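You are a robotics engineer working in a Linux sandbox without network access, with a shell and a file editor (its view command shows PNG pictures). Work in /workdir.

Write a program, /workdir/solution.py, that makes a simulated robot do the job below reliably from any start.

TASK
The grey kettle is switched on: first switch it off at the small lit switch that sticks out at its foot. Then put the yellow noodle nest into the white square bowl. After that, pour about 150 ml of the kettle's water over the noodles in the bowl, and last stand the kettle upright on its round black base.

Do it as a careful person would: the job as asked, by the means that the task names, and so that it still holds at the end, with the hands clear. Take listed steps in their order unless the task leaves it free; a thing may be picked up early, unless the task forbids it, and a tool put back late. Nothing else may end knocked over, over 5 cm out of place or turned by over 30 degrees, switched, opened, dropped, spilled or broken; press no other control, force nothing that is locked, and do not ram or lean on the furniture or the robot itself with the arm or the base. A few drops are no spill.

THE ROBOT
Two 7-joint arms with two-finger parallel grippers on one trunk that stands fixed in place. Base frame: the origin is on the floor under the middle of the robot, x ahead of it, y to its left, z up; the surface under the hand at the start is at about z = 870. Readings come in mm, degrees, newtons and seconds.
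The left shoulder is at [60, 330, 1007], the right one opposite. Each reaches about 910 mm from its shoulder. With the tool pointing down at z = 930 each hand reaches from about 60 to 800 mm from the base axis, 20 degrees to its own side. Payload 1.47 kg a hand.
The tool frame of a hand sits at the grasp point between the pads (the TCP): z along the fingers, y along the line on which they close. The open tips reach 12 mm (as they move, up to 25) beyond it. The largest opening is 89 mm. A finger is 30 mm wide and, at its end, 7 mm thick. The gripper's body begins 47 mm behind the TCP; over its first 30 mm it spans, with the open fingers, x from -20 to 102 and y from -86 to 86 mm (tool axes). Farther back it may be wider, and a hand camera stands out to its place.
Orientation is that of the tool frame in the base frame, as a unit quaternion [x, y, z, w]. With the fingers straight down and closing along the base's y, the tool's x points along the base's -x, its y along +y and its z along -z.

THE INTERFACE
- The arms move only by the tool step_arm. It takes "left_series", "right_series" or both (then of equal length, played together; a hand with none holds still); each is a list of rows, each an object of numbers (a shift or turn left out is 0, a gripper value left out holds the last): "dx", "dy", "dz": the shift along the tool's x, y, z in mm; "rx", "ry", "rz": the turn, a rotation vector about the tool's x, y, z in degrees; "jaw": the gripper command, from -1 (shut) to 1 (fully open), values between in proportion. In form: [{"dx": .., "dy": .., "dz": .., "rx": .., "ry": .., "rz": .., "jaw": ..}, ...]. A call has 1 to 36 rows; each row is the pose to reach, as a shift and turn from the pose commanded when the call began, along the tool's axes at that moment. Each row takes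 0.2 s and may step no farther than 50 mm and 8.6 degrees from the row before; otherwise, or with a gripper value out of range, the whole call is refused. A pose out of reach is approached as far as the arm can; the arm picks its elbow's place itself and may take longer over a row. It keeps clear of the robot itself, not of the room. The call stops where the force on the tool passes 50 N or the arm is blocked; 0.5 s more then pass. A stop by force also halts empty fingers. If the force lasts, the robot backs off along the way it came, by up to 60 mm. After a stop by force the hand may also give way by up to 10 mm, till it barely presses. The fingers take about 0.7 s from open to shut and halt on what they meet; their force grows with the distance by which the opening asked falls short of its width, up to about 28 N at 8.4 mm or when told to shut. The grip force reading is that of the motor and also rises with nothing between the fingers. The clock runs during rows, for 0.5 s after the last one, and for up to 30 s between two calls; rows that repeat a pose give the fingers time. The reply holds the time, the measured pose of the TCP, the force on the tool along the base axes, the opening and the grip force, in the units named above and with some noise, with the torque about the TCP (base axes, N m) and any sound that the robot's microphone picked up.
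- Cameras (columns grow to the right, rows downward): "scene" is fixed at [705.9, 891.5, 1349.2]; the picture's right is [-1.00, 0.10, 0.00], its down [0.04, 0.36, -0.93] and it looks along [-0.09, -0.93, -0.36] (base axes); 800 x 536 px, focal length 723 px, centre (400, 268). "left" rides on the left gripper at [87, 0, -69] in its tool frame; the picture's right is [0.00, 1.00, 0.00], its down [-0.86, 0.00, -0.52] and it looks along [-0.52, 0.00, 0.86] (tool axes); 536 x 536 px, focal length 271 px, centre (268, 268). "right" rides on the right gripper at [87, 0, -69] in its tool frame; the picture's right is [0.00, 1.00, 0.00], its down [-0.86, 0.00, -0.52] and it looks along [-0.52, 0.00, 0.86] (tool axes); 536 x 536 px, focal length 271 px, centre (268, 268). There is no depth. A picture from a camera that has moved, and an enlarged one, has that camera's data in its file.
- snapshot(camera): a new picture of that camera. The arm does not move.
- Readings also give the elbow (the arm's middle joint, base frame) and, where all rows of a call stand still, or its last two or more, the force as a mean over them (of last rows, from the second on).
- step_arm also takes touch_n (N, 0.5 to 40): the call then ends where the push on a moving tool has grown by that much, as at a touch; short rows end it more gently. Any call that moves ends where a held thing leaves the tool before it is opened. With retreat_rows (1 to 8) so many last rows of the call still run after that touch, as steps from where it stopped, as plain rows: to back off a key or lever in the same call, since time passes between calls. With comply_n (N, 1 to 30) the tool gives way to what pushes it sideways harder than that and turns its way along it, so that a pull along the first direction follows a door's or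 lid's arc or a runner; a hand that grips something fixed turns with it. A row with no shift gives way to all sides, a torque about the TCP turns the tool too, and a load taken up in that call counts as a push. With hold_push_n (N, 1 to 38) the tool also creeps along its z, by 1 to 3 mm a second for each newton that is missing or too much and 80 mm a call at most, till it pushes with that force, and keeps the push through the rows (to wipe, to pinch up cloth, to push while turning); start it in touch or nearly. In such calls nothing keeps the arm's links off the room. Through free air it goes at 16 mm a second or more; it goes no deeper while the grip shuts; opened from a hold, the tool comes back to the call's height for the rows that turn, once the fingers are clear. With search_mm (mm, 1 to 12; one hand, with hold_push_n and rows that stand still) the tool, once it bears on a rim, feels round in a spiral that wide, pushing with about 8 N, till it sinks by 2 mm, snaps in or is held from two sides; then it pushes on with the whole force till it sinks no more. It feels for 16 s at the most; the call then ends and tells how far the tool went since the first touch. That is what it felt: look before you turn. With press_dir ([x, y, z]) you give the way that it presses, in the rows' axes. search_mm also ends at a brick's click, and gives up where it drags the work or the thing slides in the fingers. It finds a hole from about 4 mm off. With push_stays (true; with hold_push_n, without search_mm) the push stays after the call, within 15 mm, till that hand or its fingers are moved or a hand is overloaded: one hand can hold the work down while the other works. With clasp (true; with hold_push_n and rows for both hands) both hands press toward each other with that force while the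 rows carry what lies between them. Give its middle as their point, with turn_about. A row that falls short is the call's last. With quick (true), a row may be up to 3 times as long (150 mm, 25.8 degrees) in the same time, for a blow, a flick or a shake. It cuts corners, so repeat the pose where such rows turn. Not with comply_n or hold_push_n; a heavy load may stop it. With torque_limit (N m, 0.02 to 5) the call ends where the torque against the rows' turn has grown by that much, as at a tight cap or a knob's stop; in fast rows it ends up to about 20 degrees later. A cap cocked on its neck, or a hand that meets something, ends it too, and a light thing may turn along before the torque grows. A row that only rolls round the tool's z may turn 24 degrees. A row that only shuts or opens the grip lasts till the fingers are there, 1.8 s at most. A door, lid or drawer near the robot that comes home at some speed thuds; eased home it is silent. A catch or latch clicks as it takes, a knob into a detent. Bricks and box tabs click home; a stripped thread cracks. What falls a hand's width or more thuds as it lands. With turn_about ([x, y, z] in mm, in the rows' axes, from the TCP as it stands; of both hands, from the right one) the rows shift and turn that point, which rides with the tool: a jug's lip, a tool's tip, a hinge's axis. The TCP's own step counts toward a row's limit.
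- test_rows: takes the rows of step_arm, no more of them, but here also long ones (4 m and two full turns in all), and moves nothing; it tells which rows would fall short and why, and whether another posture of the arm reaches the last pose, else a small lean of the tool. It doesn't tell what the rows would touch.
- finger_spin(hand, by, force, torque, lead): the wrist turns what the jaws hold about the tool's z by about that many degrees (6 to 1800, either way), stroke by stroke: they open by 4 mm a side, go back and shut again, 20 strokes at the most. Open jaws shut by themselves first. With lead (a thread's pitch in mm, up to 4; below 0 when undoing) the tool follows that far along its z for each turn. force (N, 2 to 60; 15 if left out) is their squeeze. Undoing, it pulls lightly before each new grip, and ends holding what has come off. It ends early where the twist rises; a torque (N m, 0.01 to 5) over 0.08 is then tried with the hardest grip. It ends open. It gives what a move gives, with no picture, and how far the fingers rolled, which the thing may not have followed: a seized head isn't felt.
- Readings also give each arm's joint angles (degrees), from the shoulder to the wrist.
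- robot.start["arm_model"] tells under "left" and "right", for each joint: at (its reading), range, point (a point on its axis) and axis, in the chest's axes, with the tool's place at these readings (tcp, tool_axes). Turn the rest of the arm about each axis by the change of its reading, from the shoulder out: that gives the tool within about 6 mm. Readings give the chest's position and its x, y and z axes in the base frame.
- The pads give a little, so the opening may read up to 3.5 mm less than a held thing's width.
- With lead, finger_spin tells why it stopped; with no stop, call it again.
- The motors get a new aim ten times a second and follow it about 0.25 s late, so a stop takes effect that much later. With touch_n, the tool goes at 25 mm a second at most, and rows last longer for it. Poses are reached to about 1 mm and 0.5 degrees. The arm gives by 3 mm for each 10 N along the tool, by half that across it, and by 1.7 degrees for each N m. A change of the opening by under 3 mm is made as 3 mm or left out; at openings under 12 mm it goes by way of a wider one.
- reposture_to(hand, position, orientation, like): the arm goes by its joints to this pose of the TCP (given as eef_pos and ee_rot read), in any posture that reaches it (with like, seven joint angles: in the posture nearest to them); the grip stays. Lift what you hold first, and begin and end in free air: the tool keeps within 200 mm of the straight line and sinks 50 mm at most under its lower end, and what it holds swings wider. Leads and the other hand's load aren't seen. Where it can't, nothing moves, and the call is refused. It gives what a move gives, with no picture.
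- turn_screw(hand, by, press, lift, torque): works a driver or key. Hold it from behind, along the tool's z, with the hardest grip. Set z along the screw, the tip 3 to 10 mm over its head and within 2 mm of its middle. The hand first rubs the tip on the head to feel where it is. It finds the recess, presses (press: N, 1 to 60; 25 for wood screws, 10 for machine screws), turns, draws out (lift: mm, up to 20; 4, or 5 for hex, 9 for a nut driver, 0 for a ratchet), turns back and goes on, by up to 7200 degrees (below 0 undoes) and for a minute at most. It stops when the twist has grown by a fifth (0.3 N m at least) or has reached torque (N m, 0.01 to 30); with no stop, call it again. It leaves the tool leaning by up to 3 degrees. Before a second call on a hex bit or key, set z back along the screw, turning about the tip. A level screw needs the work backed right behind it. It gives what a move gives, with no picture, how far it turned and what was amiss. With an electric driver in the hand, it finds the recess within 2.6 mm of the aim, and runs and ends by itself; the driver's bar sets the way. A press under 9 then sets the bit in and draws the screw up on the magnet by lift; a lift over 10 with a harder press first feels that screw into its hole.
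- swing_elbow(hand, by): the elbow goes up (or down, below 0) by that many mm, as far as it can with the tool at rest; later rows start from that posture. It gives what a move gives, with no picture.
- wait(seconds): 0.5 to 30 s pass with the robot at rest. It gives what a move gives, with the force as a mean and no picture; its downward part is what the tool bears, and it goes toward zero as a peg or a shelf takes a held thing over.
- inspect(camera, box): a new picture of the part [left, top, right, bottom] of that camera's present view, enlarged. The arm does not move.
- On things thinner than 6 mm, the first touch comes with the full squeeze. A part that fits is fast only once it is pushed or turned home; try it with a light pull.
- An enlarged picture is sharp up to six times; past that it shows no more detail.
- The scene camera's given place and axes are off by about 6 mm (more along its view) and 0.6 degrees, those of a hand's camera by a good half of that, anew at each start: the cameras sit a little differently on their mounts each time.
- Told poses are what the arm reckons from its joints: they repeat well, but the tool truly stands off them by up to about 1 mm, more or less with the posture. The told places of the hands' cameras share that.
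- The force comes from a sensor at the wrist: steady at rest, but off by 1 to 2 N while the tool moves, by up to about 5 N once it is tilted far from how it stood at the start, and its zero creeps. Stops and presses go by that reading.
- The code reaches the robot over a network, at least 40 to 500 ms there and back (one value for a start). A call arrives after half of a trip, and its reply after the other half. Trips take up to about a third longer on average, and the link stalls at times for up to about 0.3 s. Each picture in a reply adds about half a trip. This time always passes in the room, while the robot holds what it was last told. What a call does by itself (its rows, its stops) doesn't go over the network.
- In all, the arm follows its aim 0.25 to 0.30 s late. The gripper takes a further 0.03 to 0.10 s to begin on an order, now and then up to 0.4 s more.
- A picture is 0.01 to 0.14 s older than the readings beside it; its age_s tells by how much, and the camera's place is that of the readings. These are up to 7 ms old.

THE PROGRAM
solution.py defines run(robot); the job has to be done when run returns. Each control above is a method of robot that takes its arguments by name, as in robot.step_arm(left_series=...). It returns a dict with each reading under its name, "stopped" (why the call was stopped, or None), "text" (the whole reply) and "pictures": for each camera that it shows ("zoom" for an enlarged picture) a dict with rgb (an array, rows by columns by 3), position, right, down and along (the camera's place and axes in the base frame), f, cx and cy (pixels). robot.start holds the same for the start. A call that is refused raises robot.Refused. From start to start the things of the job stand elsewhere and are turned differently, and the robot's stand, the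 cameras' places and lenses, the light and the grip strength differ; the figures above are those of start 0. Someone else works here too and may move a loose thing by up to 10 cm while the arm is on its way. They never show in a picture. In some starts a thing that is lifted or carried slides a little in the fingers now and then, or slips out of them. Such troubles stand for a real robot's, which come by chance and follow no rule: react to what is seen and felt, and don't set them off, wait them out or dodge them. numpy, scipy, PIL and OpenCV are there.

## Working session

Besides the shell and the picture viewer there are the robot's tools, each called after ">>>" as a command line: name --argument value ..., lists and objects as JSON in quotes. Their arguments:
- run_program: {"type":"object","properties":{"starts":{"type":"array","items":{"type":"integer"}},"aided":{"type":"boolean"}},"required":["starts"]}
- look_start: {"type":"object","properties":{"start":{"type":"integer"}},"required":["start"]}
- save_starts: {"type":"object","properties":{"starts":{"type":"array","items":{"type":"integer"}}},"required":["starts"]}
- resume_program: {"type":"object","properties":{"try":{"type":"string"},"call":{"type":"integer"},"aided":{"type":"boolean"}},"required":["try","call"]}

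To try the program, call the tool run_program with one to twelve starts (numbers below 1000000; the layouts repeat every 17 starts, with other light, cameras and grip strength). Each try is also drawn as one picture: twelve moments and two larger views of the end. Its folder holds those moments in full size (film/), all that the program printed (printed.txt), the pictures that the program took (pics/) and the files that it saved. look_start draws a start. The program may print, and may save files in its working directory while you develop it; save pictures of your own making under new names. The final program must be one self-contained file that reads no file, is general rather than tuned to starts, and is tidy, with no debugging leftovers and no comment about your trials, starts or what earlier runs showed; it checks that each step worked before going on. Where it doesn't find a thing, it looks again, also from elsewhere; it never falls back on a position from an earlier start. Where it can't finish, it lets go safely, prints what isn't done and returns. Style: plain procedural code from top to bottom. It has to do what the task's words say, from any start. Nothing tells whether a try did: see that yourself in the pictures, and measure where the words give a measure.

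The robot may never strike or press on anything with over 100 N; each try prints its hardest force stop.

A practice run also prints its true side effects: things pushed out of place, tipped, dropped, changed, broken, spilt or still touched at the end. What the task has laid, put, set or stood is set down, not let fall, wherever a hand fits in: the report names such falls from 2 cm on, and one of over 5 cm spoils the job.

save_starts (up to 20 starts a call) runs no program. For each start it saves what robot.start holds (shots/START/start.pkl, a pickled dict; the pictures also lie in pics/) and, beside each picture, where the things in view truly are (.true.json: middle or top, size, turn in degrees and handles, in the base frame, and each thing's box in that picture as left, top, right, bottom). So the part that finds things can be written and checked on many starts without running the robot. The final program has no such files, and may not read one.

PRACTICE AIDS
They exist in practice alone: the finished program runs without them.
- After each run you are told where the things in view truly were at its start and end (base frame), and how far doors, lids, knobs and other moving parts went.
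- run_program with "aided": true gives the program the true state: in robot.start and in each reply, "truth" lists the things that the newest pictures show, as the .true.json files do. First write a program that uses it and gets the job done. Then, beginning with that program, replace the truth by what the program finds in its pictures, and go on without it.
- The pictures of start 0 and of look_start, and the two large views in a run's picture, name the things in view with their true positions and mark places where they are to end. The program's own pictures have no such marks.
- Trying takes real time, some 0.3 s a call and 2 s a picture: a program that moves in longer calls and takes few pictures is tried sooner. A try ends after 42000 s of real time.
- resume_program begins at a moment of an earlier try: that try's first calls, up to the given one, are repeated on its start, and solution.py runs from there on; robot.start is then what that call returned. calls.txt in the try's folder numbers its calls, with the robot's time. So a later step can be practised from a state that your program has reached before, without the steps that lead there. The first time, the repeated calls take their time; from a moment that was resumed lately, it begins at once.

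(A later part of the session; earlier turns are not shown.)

```bash
cd /workdir && cat p2_shapes.py && cat p4_task.py
```

```text
# ---------------------------------------------------------------- shapes
# A thing's frame has its origin under its middle; the kettle's x points to its handle.

RIM = TABLE + 69
BOWL_HALF, BOWL_CORNER = 58.0, 25.0
NEST_WIDTH, NEST_HEIGHT = 64.0, 28.0
SEAT = TABLE + 16                      # the kettle's foot on its base
BASE_RADIUS, BASE_TOP = 89.5, TABLE + 23
LIP = np.array([-79.0, 0.0, 194.0])
SWITCH_HEADING = -60.0
PADDLE_END, PADDLE_HALF = 125.0, 13.0
LAMP = toward(SWITCH_HEADING) * 105 + UP * 18
HANDLE, HANDLE_SLANT = np.array([124.0, -2.0, 128.0]), 3.0


def placed(pose, points):
    return pose[0] + np.asarray(points, float) @ pose[1].T


def circle(radius, z, count=24):
    angles = np.linspace(0, 2 * np.pi, count, endpoint=False)
    return np.c_[radius * np.cos(angles), radius * np.sin(angles), np.full(count, z)]


def body_radius(z):
    return np.interp(z, [18, 195], [78, 60])


def block(xs, ys, zs):
    return np.stack(np.meshgrid(*(np.linspace(*span, 5) for span in (xs, ys, zs))), -1).reshape(-1, 3)


def kettle_hull():
    rings = [circle(body_radius(z), z) for z in np.linspace(0, 195, 14)]
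    return np.vstack(rings + [block((-79, -62), (-10, 10), (170, 195)), block((110, 140), (-12, 12), (25, 190))])


def finger_hull(gap):
    finger = np.vstack([block((-16, 16), (0, 14), (-25, 27 - gap / 8)), block((-14, 14), (0, 30), (-45, -25)),
                        block((-8, 8), (15, 47), (-75, -42))]) + [0, gap / 2, 0]
    return np.vstack([finger, finger * [1, -1, 1]])


def hand_hull(gap):
    body = [block((-22, 32), (-50, 50), (-85, -47)), block((-36, 36), (-50, 50), (-150, -110)),
            block((-54, -32), (-18, 18), (-119, -81)), block((-40, 40), (-40, 40), (-250, -150))]
    return np.vstack([finger_hull(gap), block((77, 105), (-15, 15), (-98, -68)), *body])


def off_upright(beside, above):
    """Least distance to an upright solid, from the points' distances beside and above it."""
    return float(np.hypot(np.maximum(beside, 0), np.maximum(above, 0)).min())


def off_bowl(points, bowl):
    local = np.abs(placed(inverse(bowl), points)[:, :2]) - (BOWL_HALF - BOWL_CORNER)
    return off_upright(np.linalg.norm(np.maximum(local, 0), axis=1) - BOWL_CORNER, points[:, 2] - RIM)


def off_base(points, base):
    return off_upright(np.linalg.norm((points - base[0])[:, :2], axis=1) - BASE_RADIUS, points[:, 2] - BASE_TOP)


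def off_kettle(points, kettle):
    local = placed(inverse(kettle), points)
    return min(off_upright(np.hypot(local[:, 0], local[:, 1]) - body_radius(local[:, 2]), local[:, 2] - 230),
               off_upright(np.hypot(local[:, 0] - np.clip(local[:, 0], 0, 127), local[:, 1]) - 12, local[:, 2] - 190))


def tilt_of(pose):
    return float(np.degrees(np.arccos(np.clip(pose[1][2, 2], -1, 1))))


# ---------------------------------------------------------------- into the bowl

LEANS = (0, 8, 16, 24)  # of a hand that points down, where it would not reach upright


def over(point, z, heading, lean):
    return at_height(point, z), tool_axes(heading, 90 - lean)


def wrapped(angle):
    return (angle + 180) % 360 - 180


def plan_entry(hand, lean):
    """A heading that puts the fingers into two corners of the bowl, or None."""
    bowl = state["bowl"]
    outward = heading_of(bowl[0] - shoulder(hand))
    corners = heading_of(bowl[1][:, 0]) + 45 + 90 * np.arange(4)
    for heading in sorted(corners, key=lambda heading: abs(wrapped(heading - outward)))[:3]:
        high, low = (over(bowl[0], z, heading, lean) for z in (RIM + 95, TABLE + 33))
        if (off_kettle(placed(low, hand_hull(66)), state["kettle"]) > 15
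                and posture(hand, [aloft(hand, high), high, low]) is not None):
            return heading
    return None


def enter_bowl(hand, lean):
    """Lower the fingers, with what they hold, into the bowl; tells whether they got there with it."""
    width = reading(hand, "finger_gap")
    for _ in range(5):
        heading = plan_entry(hand, lean)
        if heading is None:
            return False
        high, low = (over(state["bowl"][0], z, heading, lean) for z in (RIM + 95, TABLE + 33))
        if not carry(hand, high, low) or reading(hand, "finger_gap") < width - 1.5:
            return False
        if not stands_still("bowl", hand):
            continue
        if not follow(hand, glide(hand_pose(hand), [over(state["bowl"][0], RIM + 42, heading, lean)], 12, 5)):
            return False
        if not stands_still("bowl", hand):
            continue
        settle(hand, over(state["bowl"][0], RIM + 34, heading, lean))
        feel(hand, over(state["bowl"][0], TABLE + 35, heading, lean), 4, 3)
        if hand_pose(hand)[0][2] < TABLE + 48:
            return True
        leave_bowl(hand)
        find("bowl", hand)
    raise Failed("the fingers do not get into the bowl")


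def leave_bowl(hand):
    here = hand_pose(hand)
    follow(hand, glide(here, [(at_height(here[0], RIM + 95), here[1])], 12, 5))


def carry(hand, goal, *then):
    """Go to a goal above the things on the counter; tells whether nothing was lost on the way."""
    if (apart(hand_pose(hand)[0], goal[0]) < 120
            and predict(hand, reading(hand, "joint angles"), [goal, *then]) is not None):
        return follow(hand, glide(hand_pose(hand), [shifted(hand_pose(hand), UP * 10), goal], 15, 5))
    try:
        return travel(hand, goal, *then)
    except Failed:
        return False


# ---------------------------------------------------------------- the switch

SWITCH_GAP, SWITCH_PITCH, SWITCH_TRAVEL = 42, 43, 13


def pinch_pose(turned=0.0, lead=0.0):
    """The fingers on both sides of the switch's paddle, turned with it about its pivot and twisted on by lead."""
    pivot, spin = np.array([-73.0, 0.0, 22.0]), turn([0, turned, 0])
    grip = pivot + spin @ (np.array([-112.0, 0.0, 12.0]) - pivot), tool_axes(0, SWITCH_PITCH + turned + lead)
    return compose(compose(state["kettle"], (np.zeros(3), turn(UP * (SWITCH_HEADING + 180)))), backed(grip, 17))


def backed(pose, mm):
    return pose[0] - pose[1][:, 2] * mm, pose[1]


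def room_at_switch(bowl):
    return off_bowl(np.vstack([placed(backed(pinch_pose(), mm), hand_hull(SWITCH_GAP)) for mm in (0, 10, 20)]), bowl)


def make_room():
    """Slide the bowl away from the switch with the fingers in its corners, just as far as the hand needs."""
    hand = "right"
    lean = next((lean for lean in LEANS if plan_entry(hand, lean) is not None), None)
    if lean is None:
        raise Failed("the bowl is in the way of the switch")
    set_gap(hand, 66)
    if enter_bowl(hand, lean):
        behind = heading_of(state["kettle"][1][:, 0]) + SWITCH_HEADING
        shifts = [toward(behind + side) * mm for mm in range(0, 200, 4) for side in (0, -25, 25, -50)]
        shift = next(shift for shift in shifts if room_at_switch(shifted(state["bowl"], shift)) > 14)
        inside = shifted(hand_pose(hand), UP * 3)
        follow(hand, glide(inside, [shifted(inside, shift)], 4, 3), touch_n=10)
        leave_bowl(hand)
    find("bowl", hand)


def flip_switch(hand):
    """Pinch the paddle and twist it up; lifting it alone would tip the kettle."""
    wide = shifted(backed(pinch_pose(), 110), UP * 40)
    if not travel(hand, wide, pinch_pose(), pinch_pose(SWITCH_TRAVEL)):
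        raise Failed("the switch is out of reach")
    set_gap(hand, SWITCH_GAP)
    if not stands_still("kettle", hand) or not stands_still("bowl", hand):
        return
    move(hand, backed(pinch_pose(), 55))
    if not stands_still("kettle", hand):
        return
    if not feel(hand, pinch_pose(), 5, 4) and set_gap(hand, 0) > 20:
        for turned in range(1, SWITCH_TRAVEL + 1, 2):
            follow(hand, [pinch_pose(turned, min(3, 1 + turned))] * 2)
            if "click" in state["readings"]["text"]:
                break
    set_gap(hand, SWITCH_GAP)
    move(hand, backed(hand_pose(hand), 50), wide, mm=15)


def switch_off():
    for _ in range(8):
        overlook("right", "kettle")
        if not lamp_is_lit("right"):
            return
        if room_at_switch(state["bowl"]) < 7:
            make_room()
        else:
            flip_switch("right")
    raise Failed("the kettle's lamp stays lit")


# ---------------------------------------------------------------- the nest

def plan_pick(tried):
    """The hand, heading and lean with which the nest can be both taken and set into the bowl."""
    nest = state["nest"][0]
    for lean in LEANS:
        for hand in ("left", "right"):
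            if plan_entry(hand, lean) is None:
                continue
            outward = heading_of(nest - shoulder(hand))
            for heading in sorted(outward + np.array([0, 30, -30, 60, -60, 90, -90]),
                                  key=lambda heading: crowding(nest, heading) + sum(
                                      abs(wrapped(2 * (heading - old))) < 50 for old in tried)):
                high, low = (over(nest, TABLE + height, heading, lean) for height in (140, 28))
                if posture(hand, [aloft(hand, high), high, low]) is not None:
                    return hand, heading, lean
    raise Failed("no hand reaches both the nest and the bowl")


def pick_nest(hand, heading, lean):
    """Tells whether the nest is in the hand."""
    park("right" if hand == "left" else "left")
    if not travel(hand, *(over(state["nest"][0], TABLE + height, heading, lean) for height in (140, 28))):
        raise Failed("the nest is out of reach")
    set_gap(hand, 82)
    for height in (140, 70):
        move(hand, over(state["nest"][0], TABLE + height, heading, lean))
        if not stands_still("nest", hand):
            return False
    move(hand, over(state["nest"][0], TABLE + 58, heading, lean), mm=10)
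    blocked = feel(hand, over(state["nest"][0], TABLE + 28, heading, lean), 5, 5)
    held = False
    for gap in () if blocked else range(59, 20, -6):
        held = set_gap(hand, gap) > gap + 1.5
        if held:
            break
    width = reading(hand, "finger_gap")
    if not held:
        set_gap(hand, 82)
    return (follow(hand, glide(hand_pose(hand), [over(hand_pose(hand)[0], RIM + 95, heading, lean)], 12, 5))
            and held and reading(hand, "finger_gap") > width - 2.5)


def nest_is_in_bowl():
    return apart(state["nest"][0], state["bowl"][0]) < 30


def nest_into_bowl():
    tried = []
    for _ in range(8):
        hand, heading, lean = plan_pick(tried)
        if pick_nest(hand, heading, lean):
            if enter_bowl(hand, lean):
                set_gap(hand, reading(hand, "finger_gap") + 6)
                leave_bowl(hand)
        elif hand_pose(hand)[0][2] > RIM + 90:
            tried.append(heading)
        set_gap(hand, 82)
        find("bowl", hand)
        find("nest", hand)
        if nest_is_in_bowl():
            return
    raise Failed("the nest could not be brought into the bowl")


# ---------------------------------------------------------------- the kettle

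AMOUNT = 150.0     # ml
DRY_TILT = 50.0    # no water runs yet; the kettle is weighed here


def hand_for(kettle):
    return compose(kettle, inverse(state["held"]))


def move_kettle(*goals, mm=10, degrees=2):
    """Take the held kettle through these poses; the arm's sag is taken out at the end."""
    move("right", *(hand_for(goal) for goal in goals), mm=mm, degrees=degrees)
    settle("right", hand_for(goals[-1]))


def watch():
    """Put the left hand's camera where it sees both the bowl and the base, out of the kettle's way."""
    middle = (state["bowl"][0] + state["base"][0]) / 2
    for heading in (110, 125, 140):
        if travel("left", camera_pose(at_height(middle + toward(heading) * 330, TABLE + 330),
                                        at_height(middle, TABLE + 150), 180)):
            return
    raise Failed("the left hand cannot watch the kettle")


def handle_pose(pitch, back=0.0, up=0.0):
    """The hand at the handle from the side, one finger inside its loop."""
    return compose(state["kettle"], (HANDLE + [0, -back, up], turn([0, -HANDLE_SLANT, 0]) @ tool_axes(90, pitch)))


def face_handle(hand):
    """Swing in front of the handle; gives the steepest pitch at which the arm reaches it."""
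    for pitch in (40, 33, 26):
        if travel(hand, handle_pose(pitch, 150, 50), handle_pose(pitch, 70), handle_pose(pitch, -3, 30)):
            return pitch
    raise Failed("the kettle's handle is out of reach")


def take_kettle():
    hand = "right"
    for _ in range(4):
        overlook(hand, "kettle")
        state["base"] = at_height(state["kettle"][0], TABLE), np.eye(3)
        watch()
        find("base", "left")
        pitch = face_handle(hand)
        set_gap(hand, 46)
        if not stands_still("kettle", hand):
            continue
        move(hand, handle_pose(pitch, 70))
        if not stands_still("kettle", hand):
            continue
        grip = handle_pose(pitch)
        move(hand, handle_pose(pitch, 45), mm=10)
        feel(hand, grip, 5, 8)
        if np.linalg.norm(hand_pose(hand)[0] - grip[0]) < 6 and 17 < set_gap(hand, 0) < 32:
            state["held"] = compose(inverse(hand_pose(hand)), state["kettle"])
            move_kettle(shifted(state["kettle"], UP * 28), mm=4)
            if weigh(hand, 1) < 5:
                raise Failed("the kettle did not come up with the hand")
            return
        leave_handle()
    raise Failed("the kettle's handle could not be gripped")


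def leave_handle():
    set_gap("right", 46)
    state.pop("held", None)
    here = hand_pose("right")
    back = -toward(heading_of(here[1][:, 2]))
    move("right", shifted(here, back * 70), shifted(here, back * 150 + UP * 50), mm=12)


def pouring_pose(heading, tilt):
    """The kettle with its lip over the bowl, as low as it can be at this tilt."""
    axes = turn(UP * heading) @ turn([0, -tilt, 0])
    margin = 15 + max(0, 60 - tilt) / 2
    for z in np.arange(RIM + 15, RIM + 300):
        pose = at_height(state["bowl"][0] + toward(heading) * 15, z) - axes @ LIP, axes
        hull = placed(pose, kettle_hull())
        if min(off_bowl(hull, state["bowl"]), off_base(hull, state["base"]), hull[:, 2].min() - TABLE - 15) > margin:
            return pose


def plan_pour():
    """A heading of the handle at which the arm can do the whole tilt."""
    for offset in (0, -10, 10, -20, 20, -30):
        heading = heading_of(state["bowl"][0] - shoulder("right")) - 110 + offset
        path = [hand_for(pouring_pose(heading, tilt)) for tilt in range(0, 91, 15)]
        path.insert(0, hand_for(raised(kettle_now())))
        if predict("right", reading("right", "joint angles"), path) is not None:
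            return heading
    raise Failed("the arm cannot tilt the kettle over the bowl")


def tilt_kettle(heading, begin, end, degrees=2):
    count = int(abs(end - begin) / 5) + 2
    move_kettle(*(pouring_pose(heading, tilt) for tilt in np.linspace(begin, end, count)[1:]), degrees=degrees)


def kettle_now():
    return compose(hand_pose("right"), state["held"])


def raised(kettle):
    """The kettle higher than the bowl's rim, and a little nearer to the arm so that it reaches."""
    rise = max(0, RIM + 20 - kettle[0][2])
    return shifted(kettle, UP * rise - toward(heading_of(kettle[0] - shoulder("right"))) * rise * 0.4)


def bring_over_bowl():
    """Tilt the kettle over the bowl, short of pouring; gives the heading of its handle."""
    for _ in range(5):
        heading = plan_pour()
        upright = pouring_pose(heading, 0)
        move_kettle(raised(kettle_now()), upright)
        check_grip()
        if not stands_still("bowl", "left"):
            continue
        tilt_kettle(heading, 0, DRY_TILT)
        check_grip()
        bowl = state["bowl"]
        if stands_still("bowl", "left"):
            move_kettle(pouring_pose(heading, DRY_TILT))
            return heading
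        bowl, state["bowl"] = state["bowl"], bowl
        move_kettle(*(shifted(pouring_pose(heading, tilt), UP * 60) for tilt in (DRY_TILT, DRY_TILT / 2, 0)))
        state["bowl"] = bowl
    raise Failed("the bowl does not stay in its place")


def pour():
    heading = bring_over_bowl()
    full = weigh("right", 4)
    poured, tilt = 0.0, DRY_TILT
    for _ in range(4):
        tilt = run_water(heading, tilt, AMOUNT - poured)
        poured = (full - weigh("right", 4)) * 1000 / 9.81
        print("DEV poured", poured, tilt)
        if poured > AMOUNT - 15:
            break
    tilt_kettle(heading, DRY_TILT, 0)
    if poured < AMOUNT - 30:
        raise Failed(f"only {poured:.0f} ml came out")


def run_water(heading, reached, wanted):
    """Tilt on from the tilt reached before till about the wanted ml have left; gives the new tilt reached."""
    tilt = max(DRY_TILT, reached - 6)
    if tilt > DRY_TILT:
        tilt_kettle(heading, DRY_TILT, tilt)
    before, gone = weigh("right", 2), 0.0
    while gone < wanted - 12 and tilt < 95:
        step = 2 if gone < 20 and wanted > 100 else 1 if wanted - gone > 40 or tilt < reached else 0.5
        follow("right", [hand_for(pouring_pose(heading, tilt + step))] * 3)
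        tilt += step
        gone = (before - weigh("right", 1.5)) * 1000 / 9.81
        print("DEV", tilt, round(tilt_of(kettle_now()), 1), round(gone))
    tilt_kettle(heading, tilt, DRY_TILT, degrees=3)
    return tilt


def return_kettle():
    heading = heading_of(state["kettle"][1][:, 0])
    for _ in range(4):
        find("base", "left")
        seat = at_height(state["base"][0], SEAT), turn(UP * heading)
        move_kettle(raised(shifted(seat, UP * 28)), shifted(seat, UP * 28))
        check_grip()
        if not stands_still("base", "left"):
            continue
        seat = at_height(state["base"][0], SEAT), turn(UP * heading)
        move_kettle(shifted(seat, UP * 14), mm=5)
        feel("right", hand_for(shifted(seat, -UP * 8)), 2, 9)
        leave_handle()
        find("kettle", "right")
        return
    raise Failed("the base does not stay in its place")


# ---------------------------------------------------------------- the job

def run(robot):
    state.update(robot=robot, readings=robot.start, model=robot.start["arm_model"],
                 chest=np.array(robot.start["chest position"]))
    steps = [("find the things", survey), ("switch the kettle off", switch_off),
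             ("put the nest into the bowl", nest_into_bowl), ("lift the kettle", take_kettle),
             ("pour the water", pour), ("stand the kettle on its base", return_kettle)]
    for number, (_, step) in enumerate(steps):
        try:
            step()
        except (Failed, robot.Refused) as trouble:
            print(f"Stopped: {trouble}. Not done: {', '.join(name for name, _ in steps[number:])}.")
            break
    park("left")
    park("right")
```

```bash
cd /workdir && cat dev_truth.py dev_log.py data.py mock.py x2.py
```

```text
# ================================================================ DEV: perception from the truth
def project(picture, points):
    line = np.asarray(points, float) - picture["position"]
    depth = line @ picture["along"]
    return np.stack([picture["cx"] + picture["f"] * (line @ picture["right"]) / depth,
                     picture["cy"] + picture["f"] * (line @ picture["down"]) / depth], -1)


def view(camera, points=None):
    if points is None:
        return call("snapshot", camera=camera)["pictures"][camera]
    p, R = hand_pose(camera)
    cam = dict(position=p + R @ HAND_CAMERA, right=R[:, 1], down=R @ [-0.856, 0, -0.517], along=R @ [-0.517, 0, 0.856], f=271.2, cx=268, cy=268)
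    px = project(cam, points)
    lo, hi = np.clip(px.min(0) - 15, 0, 500), np.clip(px.max(0) + 15, 36, 536)
    return call("inspect", camera=camera, box=[int(v) for v in (*lo, *hi)])["pictures"]["zoom"]


def hull_of(thing):
    return {"kettle": kettle_hull() * [1, 1, 1.2], "bowl": block((-70, 70), (-70, 70), (0, 70)),
            "nest": block((-70, 70), (-70, 70), (0, 30)), "base": circle(100, 10)}[thing]


def survey():
    for thing in ("kettle", "bowl", "nest"):
        state[thing] = true_pose(thing)


def find(thing, hand):
    view(hand, placed(state[thing], hull_of(thing)))
    view(hand)
    state[thing] = true_pose(thing)


def stands_still(thing, hand):
    old = state[thing]
    find(thing, hand)
    return apart(old[0], state[thing][0]) < 12


def overlook(hand, thing):
    K = state[thing][0]
    d = toward(heading_of(state["kettle"][1][:, 0]) + 105)
    if not travel(hand, camera_pose(at_height(K - d * 290, TABLE + 370), at_height(K - d * 110, TABLE + 40), 0)):
        raise Failed("cannot overlook")
    find(thing, hand)


def lamp_is_lit(hand):
    view(hand, placed(state["kettle"], LAMP + block((-25, 25), (-25, 25), (-10, 10))))
    return DEV["T"]["kettle switch"]["now"] > 7


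def crowding(nest, heading):
    return 0


def check_grip():
    view("left", placed(kettle_now(), hull_of("kettle")))
    view("right")
    state["held"] = compose(inverse(hand_pose("right")), true_pose("kettle"))


# ================================================================ DEV: logging
import pickle, sys, time
np.set_printoptions(precision=1, suppress=True, linewidth=200)
DEV = dict(T={}, log=[], n=0, last={})


def true_pose(thing):
    T = DEV["T"]
    if thing == "kettle":
        k, s = T["kettle"], T["kettle switch"]
        A = [[31.5, 0, 98], [125.3, 0, 113], [36.5, -63.2, 22]]
        B = [k["centre"], k["handles"][0], s["pivot"]]
        if "kettle lid" in T:
            A += [[60, 0, 195]]; B += [T["kettle lid"]["pivot"]]
        A, B = np.array(A), np.array(B, float)
        R = Rotation.align_vectors(np.r_[B - B.mean(0), [np.array(s["axis"]) * 80]], np.r_[A - A.mean(0), [[69.3, 40, 0]]])[0].as_matrix()
        if k["tilt"] == 0 and k["foot_top_z"][0] < SEAT + 2:
            return at_height(np.array(k["centre"]) - 31.5 * toward(k["yaw"]), SEAT), turn(UP * k["yaw"])
        return B.mean(0) - R @ A.mean(0) - [1.0, 0.7, 1.7], R
    t = T[{"bowl": "square bowl", "nest": "noodle nest", "base": "kettle base" if "kettle base" in T else "kettle"}[thing]]
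    c = np.array(t["centre"]) - (31.5 * toward(t["yaw"]) if t["name"] == "kettle" else 0)
    return at_height(c, TABLE), turn(UP * t["yaw"])


def dev_note(reply):
    for t in reply.get("truth", []):
        if "centre" not in t: continue
        DEV["T"][t["name"]] = t
        key = np.r_[t["centre"], t.get("now", 0), t.get("tilt", 0)]
        old = DEV["last"].get(t["name"])
        held = "held" in state and t["name"].startswith("kettle") and "base" not in t["name"]
        if old is None: DEV["last"][t["name"]] = key
        elif np.abs(key - old).max() > 1.5 and not (held and t["name"] != "kettle lid") and not (held and abs(key[3] - old[3]) < 1.5):
            print("      ~", t["name"], key, t.get("yaw", ""))
            DEV["last"][t["name"]] = key


plain_call = call


def call(name, **a):
    who = [f.f_code.co_name for f in (sys._getframe(k) for k in range(1, 5))]
    try:
        r = plain_call(name, **a)
    except state["robot"].Refused as e:
        print("REFUSED", name, e); raise
    DEV["n"] += 1
    if name in ("snapshot", "inspect"):
        print(f"{DEV['n']:3d} {name} {a['camera']} {who[1:3]}")
        dev_note(r)
        DEV["log"].append(dict(camera=a["camera"], who=who, T=dict(DEV["T"]), seen=[t["name"] for t in r.get("truth", [])], held=state.get("held"),
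                               belief={k: state.get(k) for k in ("kettle", "bowl", "nest", "base")},
                               readings={k: v for k, v in state["readings"].items() if k.startswith(("left_", "right_"))}))
        return r
    h = a.get("hand") or ("left" if "left_series" in a else "right")
    p, R = hand_pose(h)
    notes = [l for l in r["text"].split("\n") if not l.startswith(("left_", "right_", "time_s", "chest", "right joints", "left joints"))]
    extra = ""
    if "held" in state and h == "right" and "kettle" in DEV["T"]:
        for t in r.get("truth", []):
            if "centre" in t: DEV["T"][t["name"]] = t
        d = compose(inverse(kettle_now()), true_pose("kettle"))
        extra = f" slip={d[0]}{turn_of(d[1])}"
    print(f"{DEV['n']:3d} {r['time_s']:5.1f} {'<'.join(who[1:])} {h[0]} p={p} F={np.array(r.get(h + '_mean force', r[h + '_contact_force']))} T={np.round(np.array(r[h + '_torque']) * 100).astype(int)} gap={r[h + '_finger_gap']}/{r[h + '_grasp_force']:.0f}"
          f" q={','.join(str(round(v)) for v in r[h + '_joint angles'])}{extra}", *[n[:110] for n in notes])
    dev_note(r)
    return r


plain_run = run


def run(robot):
    state["robot"] = robot
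    dev_note(robot.start)
    t0 = time.process_time()
    try:
        plain_run(robot)
    finally:
        print("cpu", round(time.process_time() - t0, 1))
        pickle.dump(dict(log=DEV["log"], start={k: v for k, v in robot.start.items() if k != "pictures"}), open("log.pkl", "wb"))
import pickle,glob,json,cv2,numpy as np,os
from scipy.spatial.transform import Rotation
def load(f):
    p={k:(np.array(v) if isinstance(v,list) else v) for k,v in json.load(open(f[:-4]+'.json')).items()}
    p['rgb']=cv2.imread(f)[:,:,::-1].copy(); p['file']=f; return p
def run_log(d):
    L=pickle.load(open(d+'/log.pkl','rb'))
    fs=[f for f in sorted(glob.glob(d+'/pics/*.png')) if not os.path.basename(f).startswith('000')]
    assert len(fs)==len(L['log']),(d,len(fs),len(L['log']))
    for e,f in zip(L['log'],fs): e['file']=f
    return L
def hp(r,h): return np.array(r[h+'_eef_pos']),Rotation.from_quat(r[h+'_ee_rot']).as_matrix()
import sys,pickle,io,contextlib,numpy as np,time,traceback
import solution as S
from solution import *
from lay import things
class Mock:
    class Refused(Exception): pass
    def __init__(s,n,shift=None):
        s.st=pickle.load(open(f'shots/{n}/start.pkl','rb')); s.T=things(n); s.t=0
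        for k,v in (shift or {}).items(): s.T[k]['centre']=list(np.array(s.T[k]['centre'])+v)
        state.clear(); state.update(model=s.st['arm_model'],chest=np.array(s.st['chest position']))
        s.q={h:np.array(s.st[h+'_joint angles']) for h in SIDE}; s.gap={h:88.8 for h in SIDE}; s.hold=None; s.bad=[]; s.water=0; s.T.pop('kettle lid',None)
        s.K=(at_height(np.array(s.T['kettle']['centre'])+[0,31.5,0],SEAT),turn(UP*-90))
        s.start=dict(s.st,truth=list(s.T.values()))
    def reply(s,**k):
        r=dict(stopped=None,text='',time_s=s.t,truth=list(s.T.values()),**k)
        for h in SIDE:
            p,R=forward(h,s.q[h])[0]
            F=[0,0,-13+s.water/102] if s.hold and s.hold[0]=='kettle' else [0,0,0]
            r.update({h+'_eef_pos':p,h+'_ee_rot':Rotation.from_matrix(R).as_quat(),h+'_joint angles':s.q[h].copy(),h+'_finger_gap':round(s.gap[h],1),h+'_grasp_force':0,h+'_contact_force':F,h+'_mean force':F})
        return r
    def snapshot(s,camera): return s.reply(pictures={camera:None})
    def inspect(s,camera,box): return s.reply(pictures={'zoom':None})
    def wait(s,seconds): s.t+=seconds; return s.reply()
    def reposture_to(s,hand,position,orientation,like): s.q[hand]=np.array(like); s.t+=3; s.after(hand); return s.reply()
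    def after(s,h):
        P=forward(h,s.q[h])[0]
        if s.hold and s.hold[1]==h:
            O=compose(P,s.hold[2])
            if s.hold[0]=='nest': s.T['noodle nest']['centre']=O[0]
            else: s.K=O; s.water=max(s.water,(tilt_of(O)-73)*18)
    def step_arm(s,left_series=None,right_series=None,**k):
        h='left' if left_series else 'right'; P=forward(h,s.q[h])[0]; last=np.zeros(6)
        for r in left_series or right_series:
            v=np.array([r[k] for k in('dx','dy','dz','rx','ry','rz')])
            assert np.linalg.norm(v[:3]-last[:3])<50 and np.linalg.norm(turn_of(turn(last[3:]).T@turn(v[3:])))<8.6,(v,last); last=v
            g=compose(P,(v[:3],turn(v[3:]))); q=predict(h,s.q[h],[g]); s.t+=.2
            if q is None: s.bad.append((S.DEV['n'],h,g[0].round())); q=posture(h,[g]); assert q is not None,('unreachable',g[0])
            s.q[h]=q; s.after(h)
            if 'jaw' in r:
                gap=(r['jaw']+1)*44.5
                if np.linalg.norm(g[0]-s.T['noodle nest']['centre'])<30 and gap<63: gap=63; s.hold=('nest',h,compose(inverse(g),(np.array(s.T['noodle nest']['centre']),np.eye(3))))
                elif gap<5: gap=23; s.hold=('kettle',h,compose(inverse(g),s.K))
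                elif s.hold and s.hold[1]==h: s.hold=None
                s.gap[h]=gap
            if h=='right' and g[0][2]<930 and g[0][0]>700: s.T['kettle switch']['now']=0
        s.t+=.5
        return s.reply()
tp=S.true_pose
for n in map(int,sys.argv[1:]):
    m=Mock(n); S.DEV.update(T={},log=[],n=0,last={}); S.true_pose=lambda t:m.K if t=='kettle' else (at_height(m.st0,TABLE),np.eye(3)) if t=='base' else tp(t); m.st0=m.K[0]
    o=io.StringIO()
    try:
        with contextlib.redirect_stdout(o): S.run(m)
    except Exception: print(traceback.format_exc()[-700:])
    L=o.getvalue().split('\n'); open(f'pics/mock{n}.txt','w').write(o.getvalue())
    print(n,'t',round(m.t),'calls',S.DEV['n'],m.bad[:3],[l for l in L if l.startswith(('Stopped','cpu','DEV poured'))],flush=True)


def plain_run(robot):
    state.update(robot=robot, readings=robot.start, model=robot.start["arm_model"], chest=np.array(robot.start["chest position"]))
    survey()
    switch_off()
```

```bash
cd /workdir && ls runs; cat lay.py; python3 lay.py; tail -c 6000 runs/013_start10/printed.txt
```

```text
002_start13
003_start13
004_start13
005_start13
006_start0
007_start13
008_start13
009_start13
010_start10
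011_start12
012_start12
013_start0
013_start10
013_start2
013_start29
013_start3
013_start8
import json,glob,numpy as np
def things(s):
    T={}
    for f in glob.glob(f'shots/{s}/pics/*.true.json'):
        for t in json.load(open(f))['things']: T[t['name']]=t
    return T
if __name__=='__main__':
  for s in range(17):
    T=things(s); k=np.array(T['kettle']['centre'])+[0,31.5,0]; b=T['square bowl']; n=T.get('noodle nest',{}).get('centre')
    P=k[:2]-130*np.array([.866,.5]); d=np.array(b['centre'][:2])-P
    rel=np.array([-(d@[.866,.5]),d@[-.5,.866]])
    print(s,'K',k[:2],'B',b['centre'][:2],b['yaw'],'behind/left of switch',rel.round(),'N',n,{a:t['centre'] for a,t in T.items() if a not in('kettle','square bowl','noodle nest','kettle switch','kettle lid','kitchen scale tare button')})
0 K [910.  -52.5] B [602.0, -63.0] 5.0 behind/left of switch [142. 145.] N [443.0, 294.0, 884.0] {'dish cloth': [382.0, -294.0, 885.0], 'kitchen scale': [620.0, 160.0, 879.0]}
1 K [910.  -52.5] B [613.0, -20.0] 168.0 behind/left of switch [111. 177.] N [334.0, 357.0, 884.0] {'dish cloth': [382.0, -294.0, 885.0], 'kitchen scale': [620.0, 160.0, 879.0]}
2 K [860.   -2.5] B [606.0, -128.0] 115.0 behind/left of switch [153.  18.] N [344.0, 252.0, 884.0] {'dish cloth': [332.0, -244.0, 885.0]}
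3 K [ 860.  -102.5] B [460.0, -82.0] 170.0 behind/left of switch [206. 218.] N [376.0, 50.0, 884.0] {'kitchen scale': [570.0, 110.0, 879.0], 'dish cloth': [332.0, -344.0, 885.0]}
4 K [860.   -1.5] B [545.0, -51.0] -158.0 behind/left of switch [168. 115.] N [231.0, 19.0, 884.0] {'dish cloth': [333.0, -244.0, 885.0], 'kitchen scale': [570.0, 210.0, 879.0]}
5 K [860.   -2.5] B [590.0, -140.0] -139.0 behind/left of switch [173.  16.] N [474.0, 370.0, 884.0] {'dish cloth': [332.0, -244.0, 885.0]}
6 K [ 860.  -101.5] B [585.0, -93.0] -12.0 behind/left of switch [104. 145.] N [232.0, 173.0, 884.0] {'dish cloth': [333.0, -344.0, 885.0]}
7 K [860.  -52.5] B [555.0, -163.0] -116.0 behind/left of switch [189.  57.] N [385.0, 218.0, 884.0] {'dish cloth': [332.0, -294.0, 885.0]}
8 K [860.   48.5] B [510.0, -173.0] -132.0 behind/left of switch [284. -17.] N [331.0, 110.0, 884.0] {'dish cloth': [333.0, -194.0, 885.0]}
9 K [860.   48.5] B [521.0, -77.0] 159.0 behind/left of switch [226.  61.] N [272.0, 41.0, 884.0] {'dish cloth': [333.0, -194.0, 885.0], 'kitchen scale': [570.0, 260.0, 879.0]}
10 K [860.   -2.5] B [644.0, -59.0] -62.0 behind/left of switch [85. 59.] N [348.0, 64.0, 884.0] {'dish cloth': [332.0, -244.0, 885.0]}
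11 K [860.   47.5] B [503.0, -62.0] 173.0 behind/left of switch [234.  84.] N [383.0, 101.0, 884.0] {'dish cloth': [332.0, -194.0, 885.0], 'kitchen scale': [570.0, 260.0, 879.0]}
12 K [860.  -52.5] B [622.0, -159.0] 60.0 behind/left of switch [129.  27.] N [239.0, 129.0, 884.0] {'dish cloth': [332.0, -294.0, 885.0], 'kitchen scale': [570.0, 160.0, 879.0]}
13 K [860.   -1.5] B [586.0, -6.0] -34.0 behind/left of switch [110. 133.] N [328.0, 94.0, 884.0] {'dish cloth': [333.0, -244.0, 885.0], 'kitchen scale': [570.0, 210.0, 879.0]}
14 K [860.   -1.5] B [539.0, 48.0] -90.0 behind/left of switch [123. 203.] N [341.0, 151.0, 884.0] {'dish cloth': [333.0, -244.0, 885.0], 'kitchen scale': [570.0, 210.0, 879.0]}
15 K [860.   47.5] B [519.0, -151.0] 12.0 behind/left of switch [265.  -1.] N [543.0, 104.0, 884.0] {'dish cloth': [332.0, -194.0, 885.0]}
16 K [860.  -52.5] B [528.0, -36.0] 155.0 behind/left of switch [149. 180.] N [274.0, 333.0, 884.0] {'dish cloth': [332.0, -294.0, 885.0], 'kitchen scale': [570.0, 160.0, 879.0]}
  1   4.9 swing<travel<overlook r p=[ 595.2  -73.9 1129.9] F=[-0.1 -0.4 -0.5] T=[ 3 -5  7] gap=88.9/0 q=19,-8,3,124,-55,7,59
  2 inspect right ['view', 'find']
  3 snapshot right ['view', 'find']
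  4 inspect right ['view', 'lamp_is_lit']
  5   7.8 follow<set_gap<make_room r p=[ 595.   -73.7 1130.2] F=[ 0.1 -0.4 -0.3] T=[ 3 -1  7] gap=66.1/0 q=19,-8,3,124,-55,7,59
  6  11.7 follow<carry<enter_bowl r p=[ 644.2  -58.2 1033.8] F=[ 0.2 -0.1 -0.4] T=[1 3 1] gap=66.1/0 q=22,39,6,50,-3,90,44
  7 inspect right ['view', 'find']
  8 snapshot right ['view', 'find']
  9  14.2 follow<enter_bowl<make_room r p=[644.1 -59.6 981.4] F=[ 0.4 -0.2 -0.2] T=[1 7 1] gap=66.1/0 q=21,37,6,63,-3,80,43
      ~ square bowl [ 603. -114.  904.    0.    0.] -60.0
 10 inspect right ['view', 'find']
 11 snapshot right ['view', 'find']
 12  17.1 follow<carry<enter_bowl r p=[ 602.9 -113.5 1034.6] F=[ 0.6 -0.2  0.2] T=[1 9 1] gap=66.1/0 q=18,22,5,78,-2,80,38
 13 inspect right ['view', 'find']
 14 snapshot right ['view', 'find']
 15  19.6 follow<enter_bowl<make_room r p=[ 602.9 -114.   979.9] F=[-0.3 -0.2  0.2] T=[ 4 -3  1] gap=66.1/0 q=17,22,5,86,-2,72,38
 16 inspect right ['view', 'find']
 17 snapshot right ['view', 'find']
 18  21.5 follow<settle<enter_bowl r p=[ 602.9 -114.3  973.2] F=[ 0.1 -0.2  0.3] T=[3 2 2] gap=66.1/0 q=18,23,5,86,-2,72,38
 19  25.8 follow<feel<enter_bowl r p=[ 603.4 -113.8  904.8] F=[0.2 0.  0.1] T=[0 4 2] gap=66.1/0 q=18,25,5,94,-2,61,38
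 20  28.5 follow<make_room<switch_off r p=[ 572.  -131.9  907.8] F=[ 1.  -0.5  0. ] T=[3 5 1] gap=66.1/0 q=17,18,5,104,-2,58,38
      ~ square bowl [ 577. -131.  904.    0.    0.] -67.0
 21  31.5 follow<leave_bowl<make_room r p=[ 571.2 -131.9 1034.3] F=[ 0.1 -0.4  0. ] T=[6 3 2] gap=66.1/0 q=17,14,5,88,-1,78,37
 22 inspect right ['view', 'find']
 23 snapshot right ['view', 'find']
 24  33.9 follow<move<travel r p=[ 545.3 -143.1 1110.1] F=[ 0.6 -0.1 -0.3] T=[2 9 1] gap=66.1/0 q=16,10,5,82,-1,89,37
 25  36.4 swing<travel<overlook r p=[ 594.9  -73.  1129.9] F=[-0.1  0.  -0.2] T=[ 0 -1  2] gap=66.1/0 q=16,-8,6,124,-56,7,60
 26 inspect right ['view', 'find']
 27 snapshot right ['view', 'find']
 28 inspect right ['view', 'lamp_is_lit']
 29  40.3 swing<travel<flip_switch r p=[ 642.3 -119.8 1109.8] F=[-0.2  0.   0. ] T=[-2 -1  1] gap=66.1/0 q=30,-1,-11,116,23,21,-29
 30  41.8 follow<move<travel r p=[ 683.2 -105.1 1024.5] F=[ 0.3 -0.4  0. ] T=[3 4 7] gap=66.1/0 q=28,12,-6,112,40,11,-44
 31  43.6 follow<set_gap<flip_switch r p=[ 683.  -105.2 1024.3] F=[ 0.3 -0.2 -0.1] T=[0 4 5] gap=42.0/0 q=28,12,-6,113,40,11,-44
 32 inspect right ['view', 'find']
 33 snapshot right ['view', 'find']
 34 inspect right ['view', 'find']
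 35 snapshot right ['view', 'find']
 36  46.7 follow<move<flip_switch r p=[717.3 -85.  947.6] F=[ 0.4 -0.3 -0.1] T=[1 5 7] gap=42.0/0 q=20,26,4,105,50,4,-56
 37 inspect right ['view', 'find']
 38 snapshot right ['view', 'find']
 39  50.6 follow<feel<flip_switch r p=[752.  -64.6 909.1] F=[ 0.3 -0.3 -0.1] T=[2 3 7] gap=42.0/0 q=21,36,4,95,49,3,-55
 40  52.6 follow<set_gap<flip_switch r p=[751.6 -64.1 909.3] F=[0.1 0.2 0.1] T=[22 18 50] gap=25.9/28 q=21,36,4,95,49,3,-54
 41  53.7 follow<flip_switch<switch_off r p=[752.  -64.2 911.2] F=[-5.  -0.4  0.5] T=[ 11 -19 -20] gap=25.9/28 q=26,36,-2,94,45,8,-48
      ~ kettle switch [764.  -57.  900.   12.1   0. ] 
 42  54.8 follow<flip_switch<switch_off r p=[752.1 -64.  914.1] F=[-5.1 -0.3  1.2] T=[  3 -10   8] gap=25.9/28 q=30,36,-9,92,40,14,-41
      ~ kettle switch [764.  -58.  902.    9.3   0. ] 
 43  56.0 follow<flip_switch<switch_off r p=[752.3 -64.  915.6] F=[-6.6 -0.9  2.1] T=[39  9 24] gap=25.9/28 q=31,37,-12,91,38,17,-39
 44  57.1 follow<flip_switch<switch_off r p=[753.4 -64.1 917.2] F=[-10.6  -1.7   4. ] T=[ 11  -9 -18] gap=25.9/28 q=32,37,-14,89,36,21,-36
      ~ kettle switch [764.  -58.  904.    6.1   0. ] 
 45  58.3 follow<flip_switch<switch_off r p=[754.1 -63.9 919.3] F=[-8.4 -0.8  4.6] T=[13  1  5] gap=25.9/28 q=33,38,-16,87,33,25,-33
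      ~ kettle switch [764.  -58.  905.    3.9   0. ] 
 46  59.5 follow<flip_switch<switch_off r p=[754.1 -63.8 920.8] F=[-8.7 -1.6  5.4] T=[19 16 44] gap=25.9/28 q=34,38,-18,85,32,28,-31
      ~ kettle switch [764. -58. 907.   2.   0.] 
 47  60.6 follow<flip_switch<switch_off r p=[754.5 -63.5 922.4] F=[-9.6 -2.4  6.7] T=[26 -3 21] gap=25.9/28 q=34,39,-19,82,30,31,-29 heard: click
      ~ kettle switch [764.  -58.  908.    0.3   0. ] 
 48  62.8 follow<set_gap<flip_switch r p=[754.5 -63.5 922.5] F=[-0.  -0.4 -0.3] T=[ 5 -3  4] gap=42.3/0 q=34,39,-19,83,30,31,-29
 49  65.3 follow<move<flip_switch r p=[ 685.1 -106.  1019. ] F=[ 0.2 -0.3 -0.3] T=[ 3 -2  5] gap=42.3/0 q=32,13,-12,112,42,12,-46
 50  67.2 follow<move<travel r p=[ 641.7 -121.2 1109.8] F=[0.4 0.  0. ] T=[-2  6  4] gap=42.3/0 q=36,-1,-17,116,20,20,-27
 51  69.8 swing<travel<overlook r p=[ 595.   -73.8 1130.3] F=[-0.1 -0.3  0.4] T=[0 5 6] gap=42.3/0 q=15,-8,7,125,-54,7,58
 52 inspect right ['view', 'find']
 53 snapshot right ['view', 'find']
 54 inspect right ['view', 'lamp_is_lit']
cpu 1.5
```

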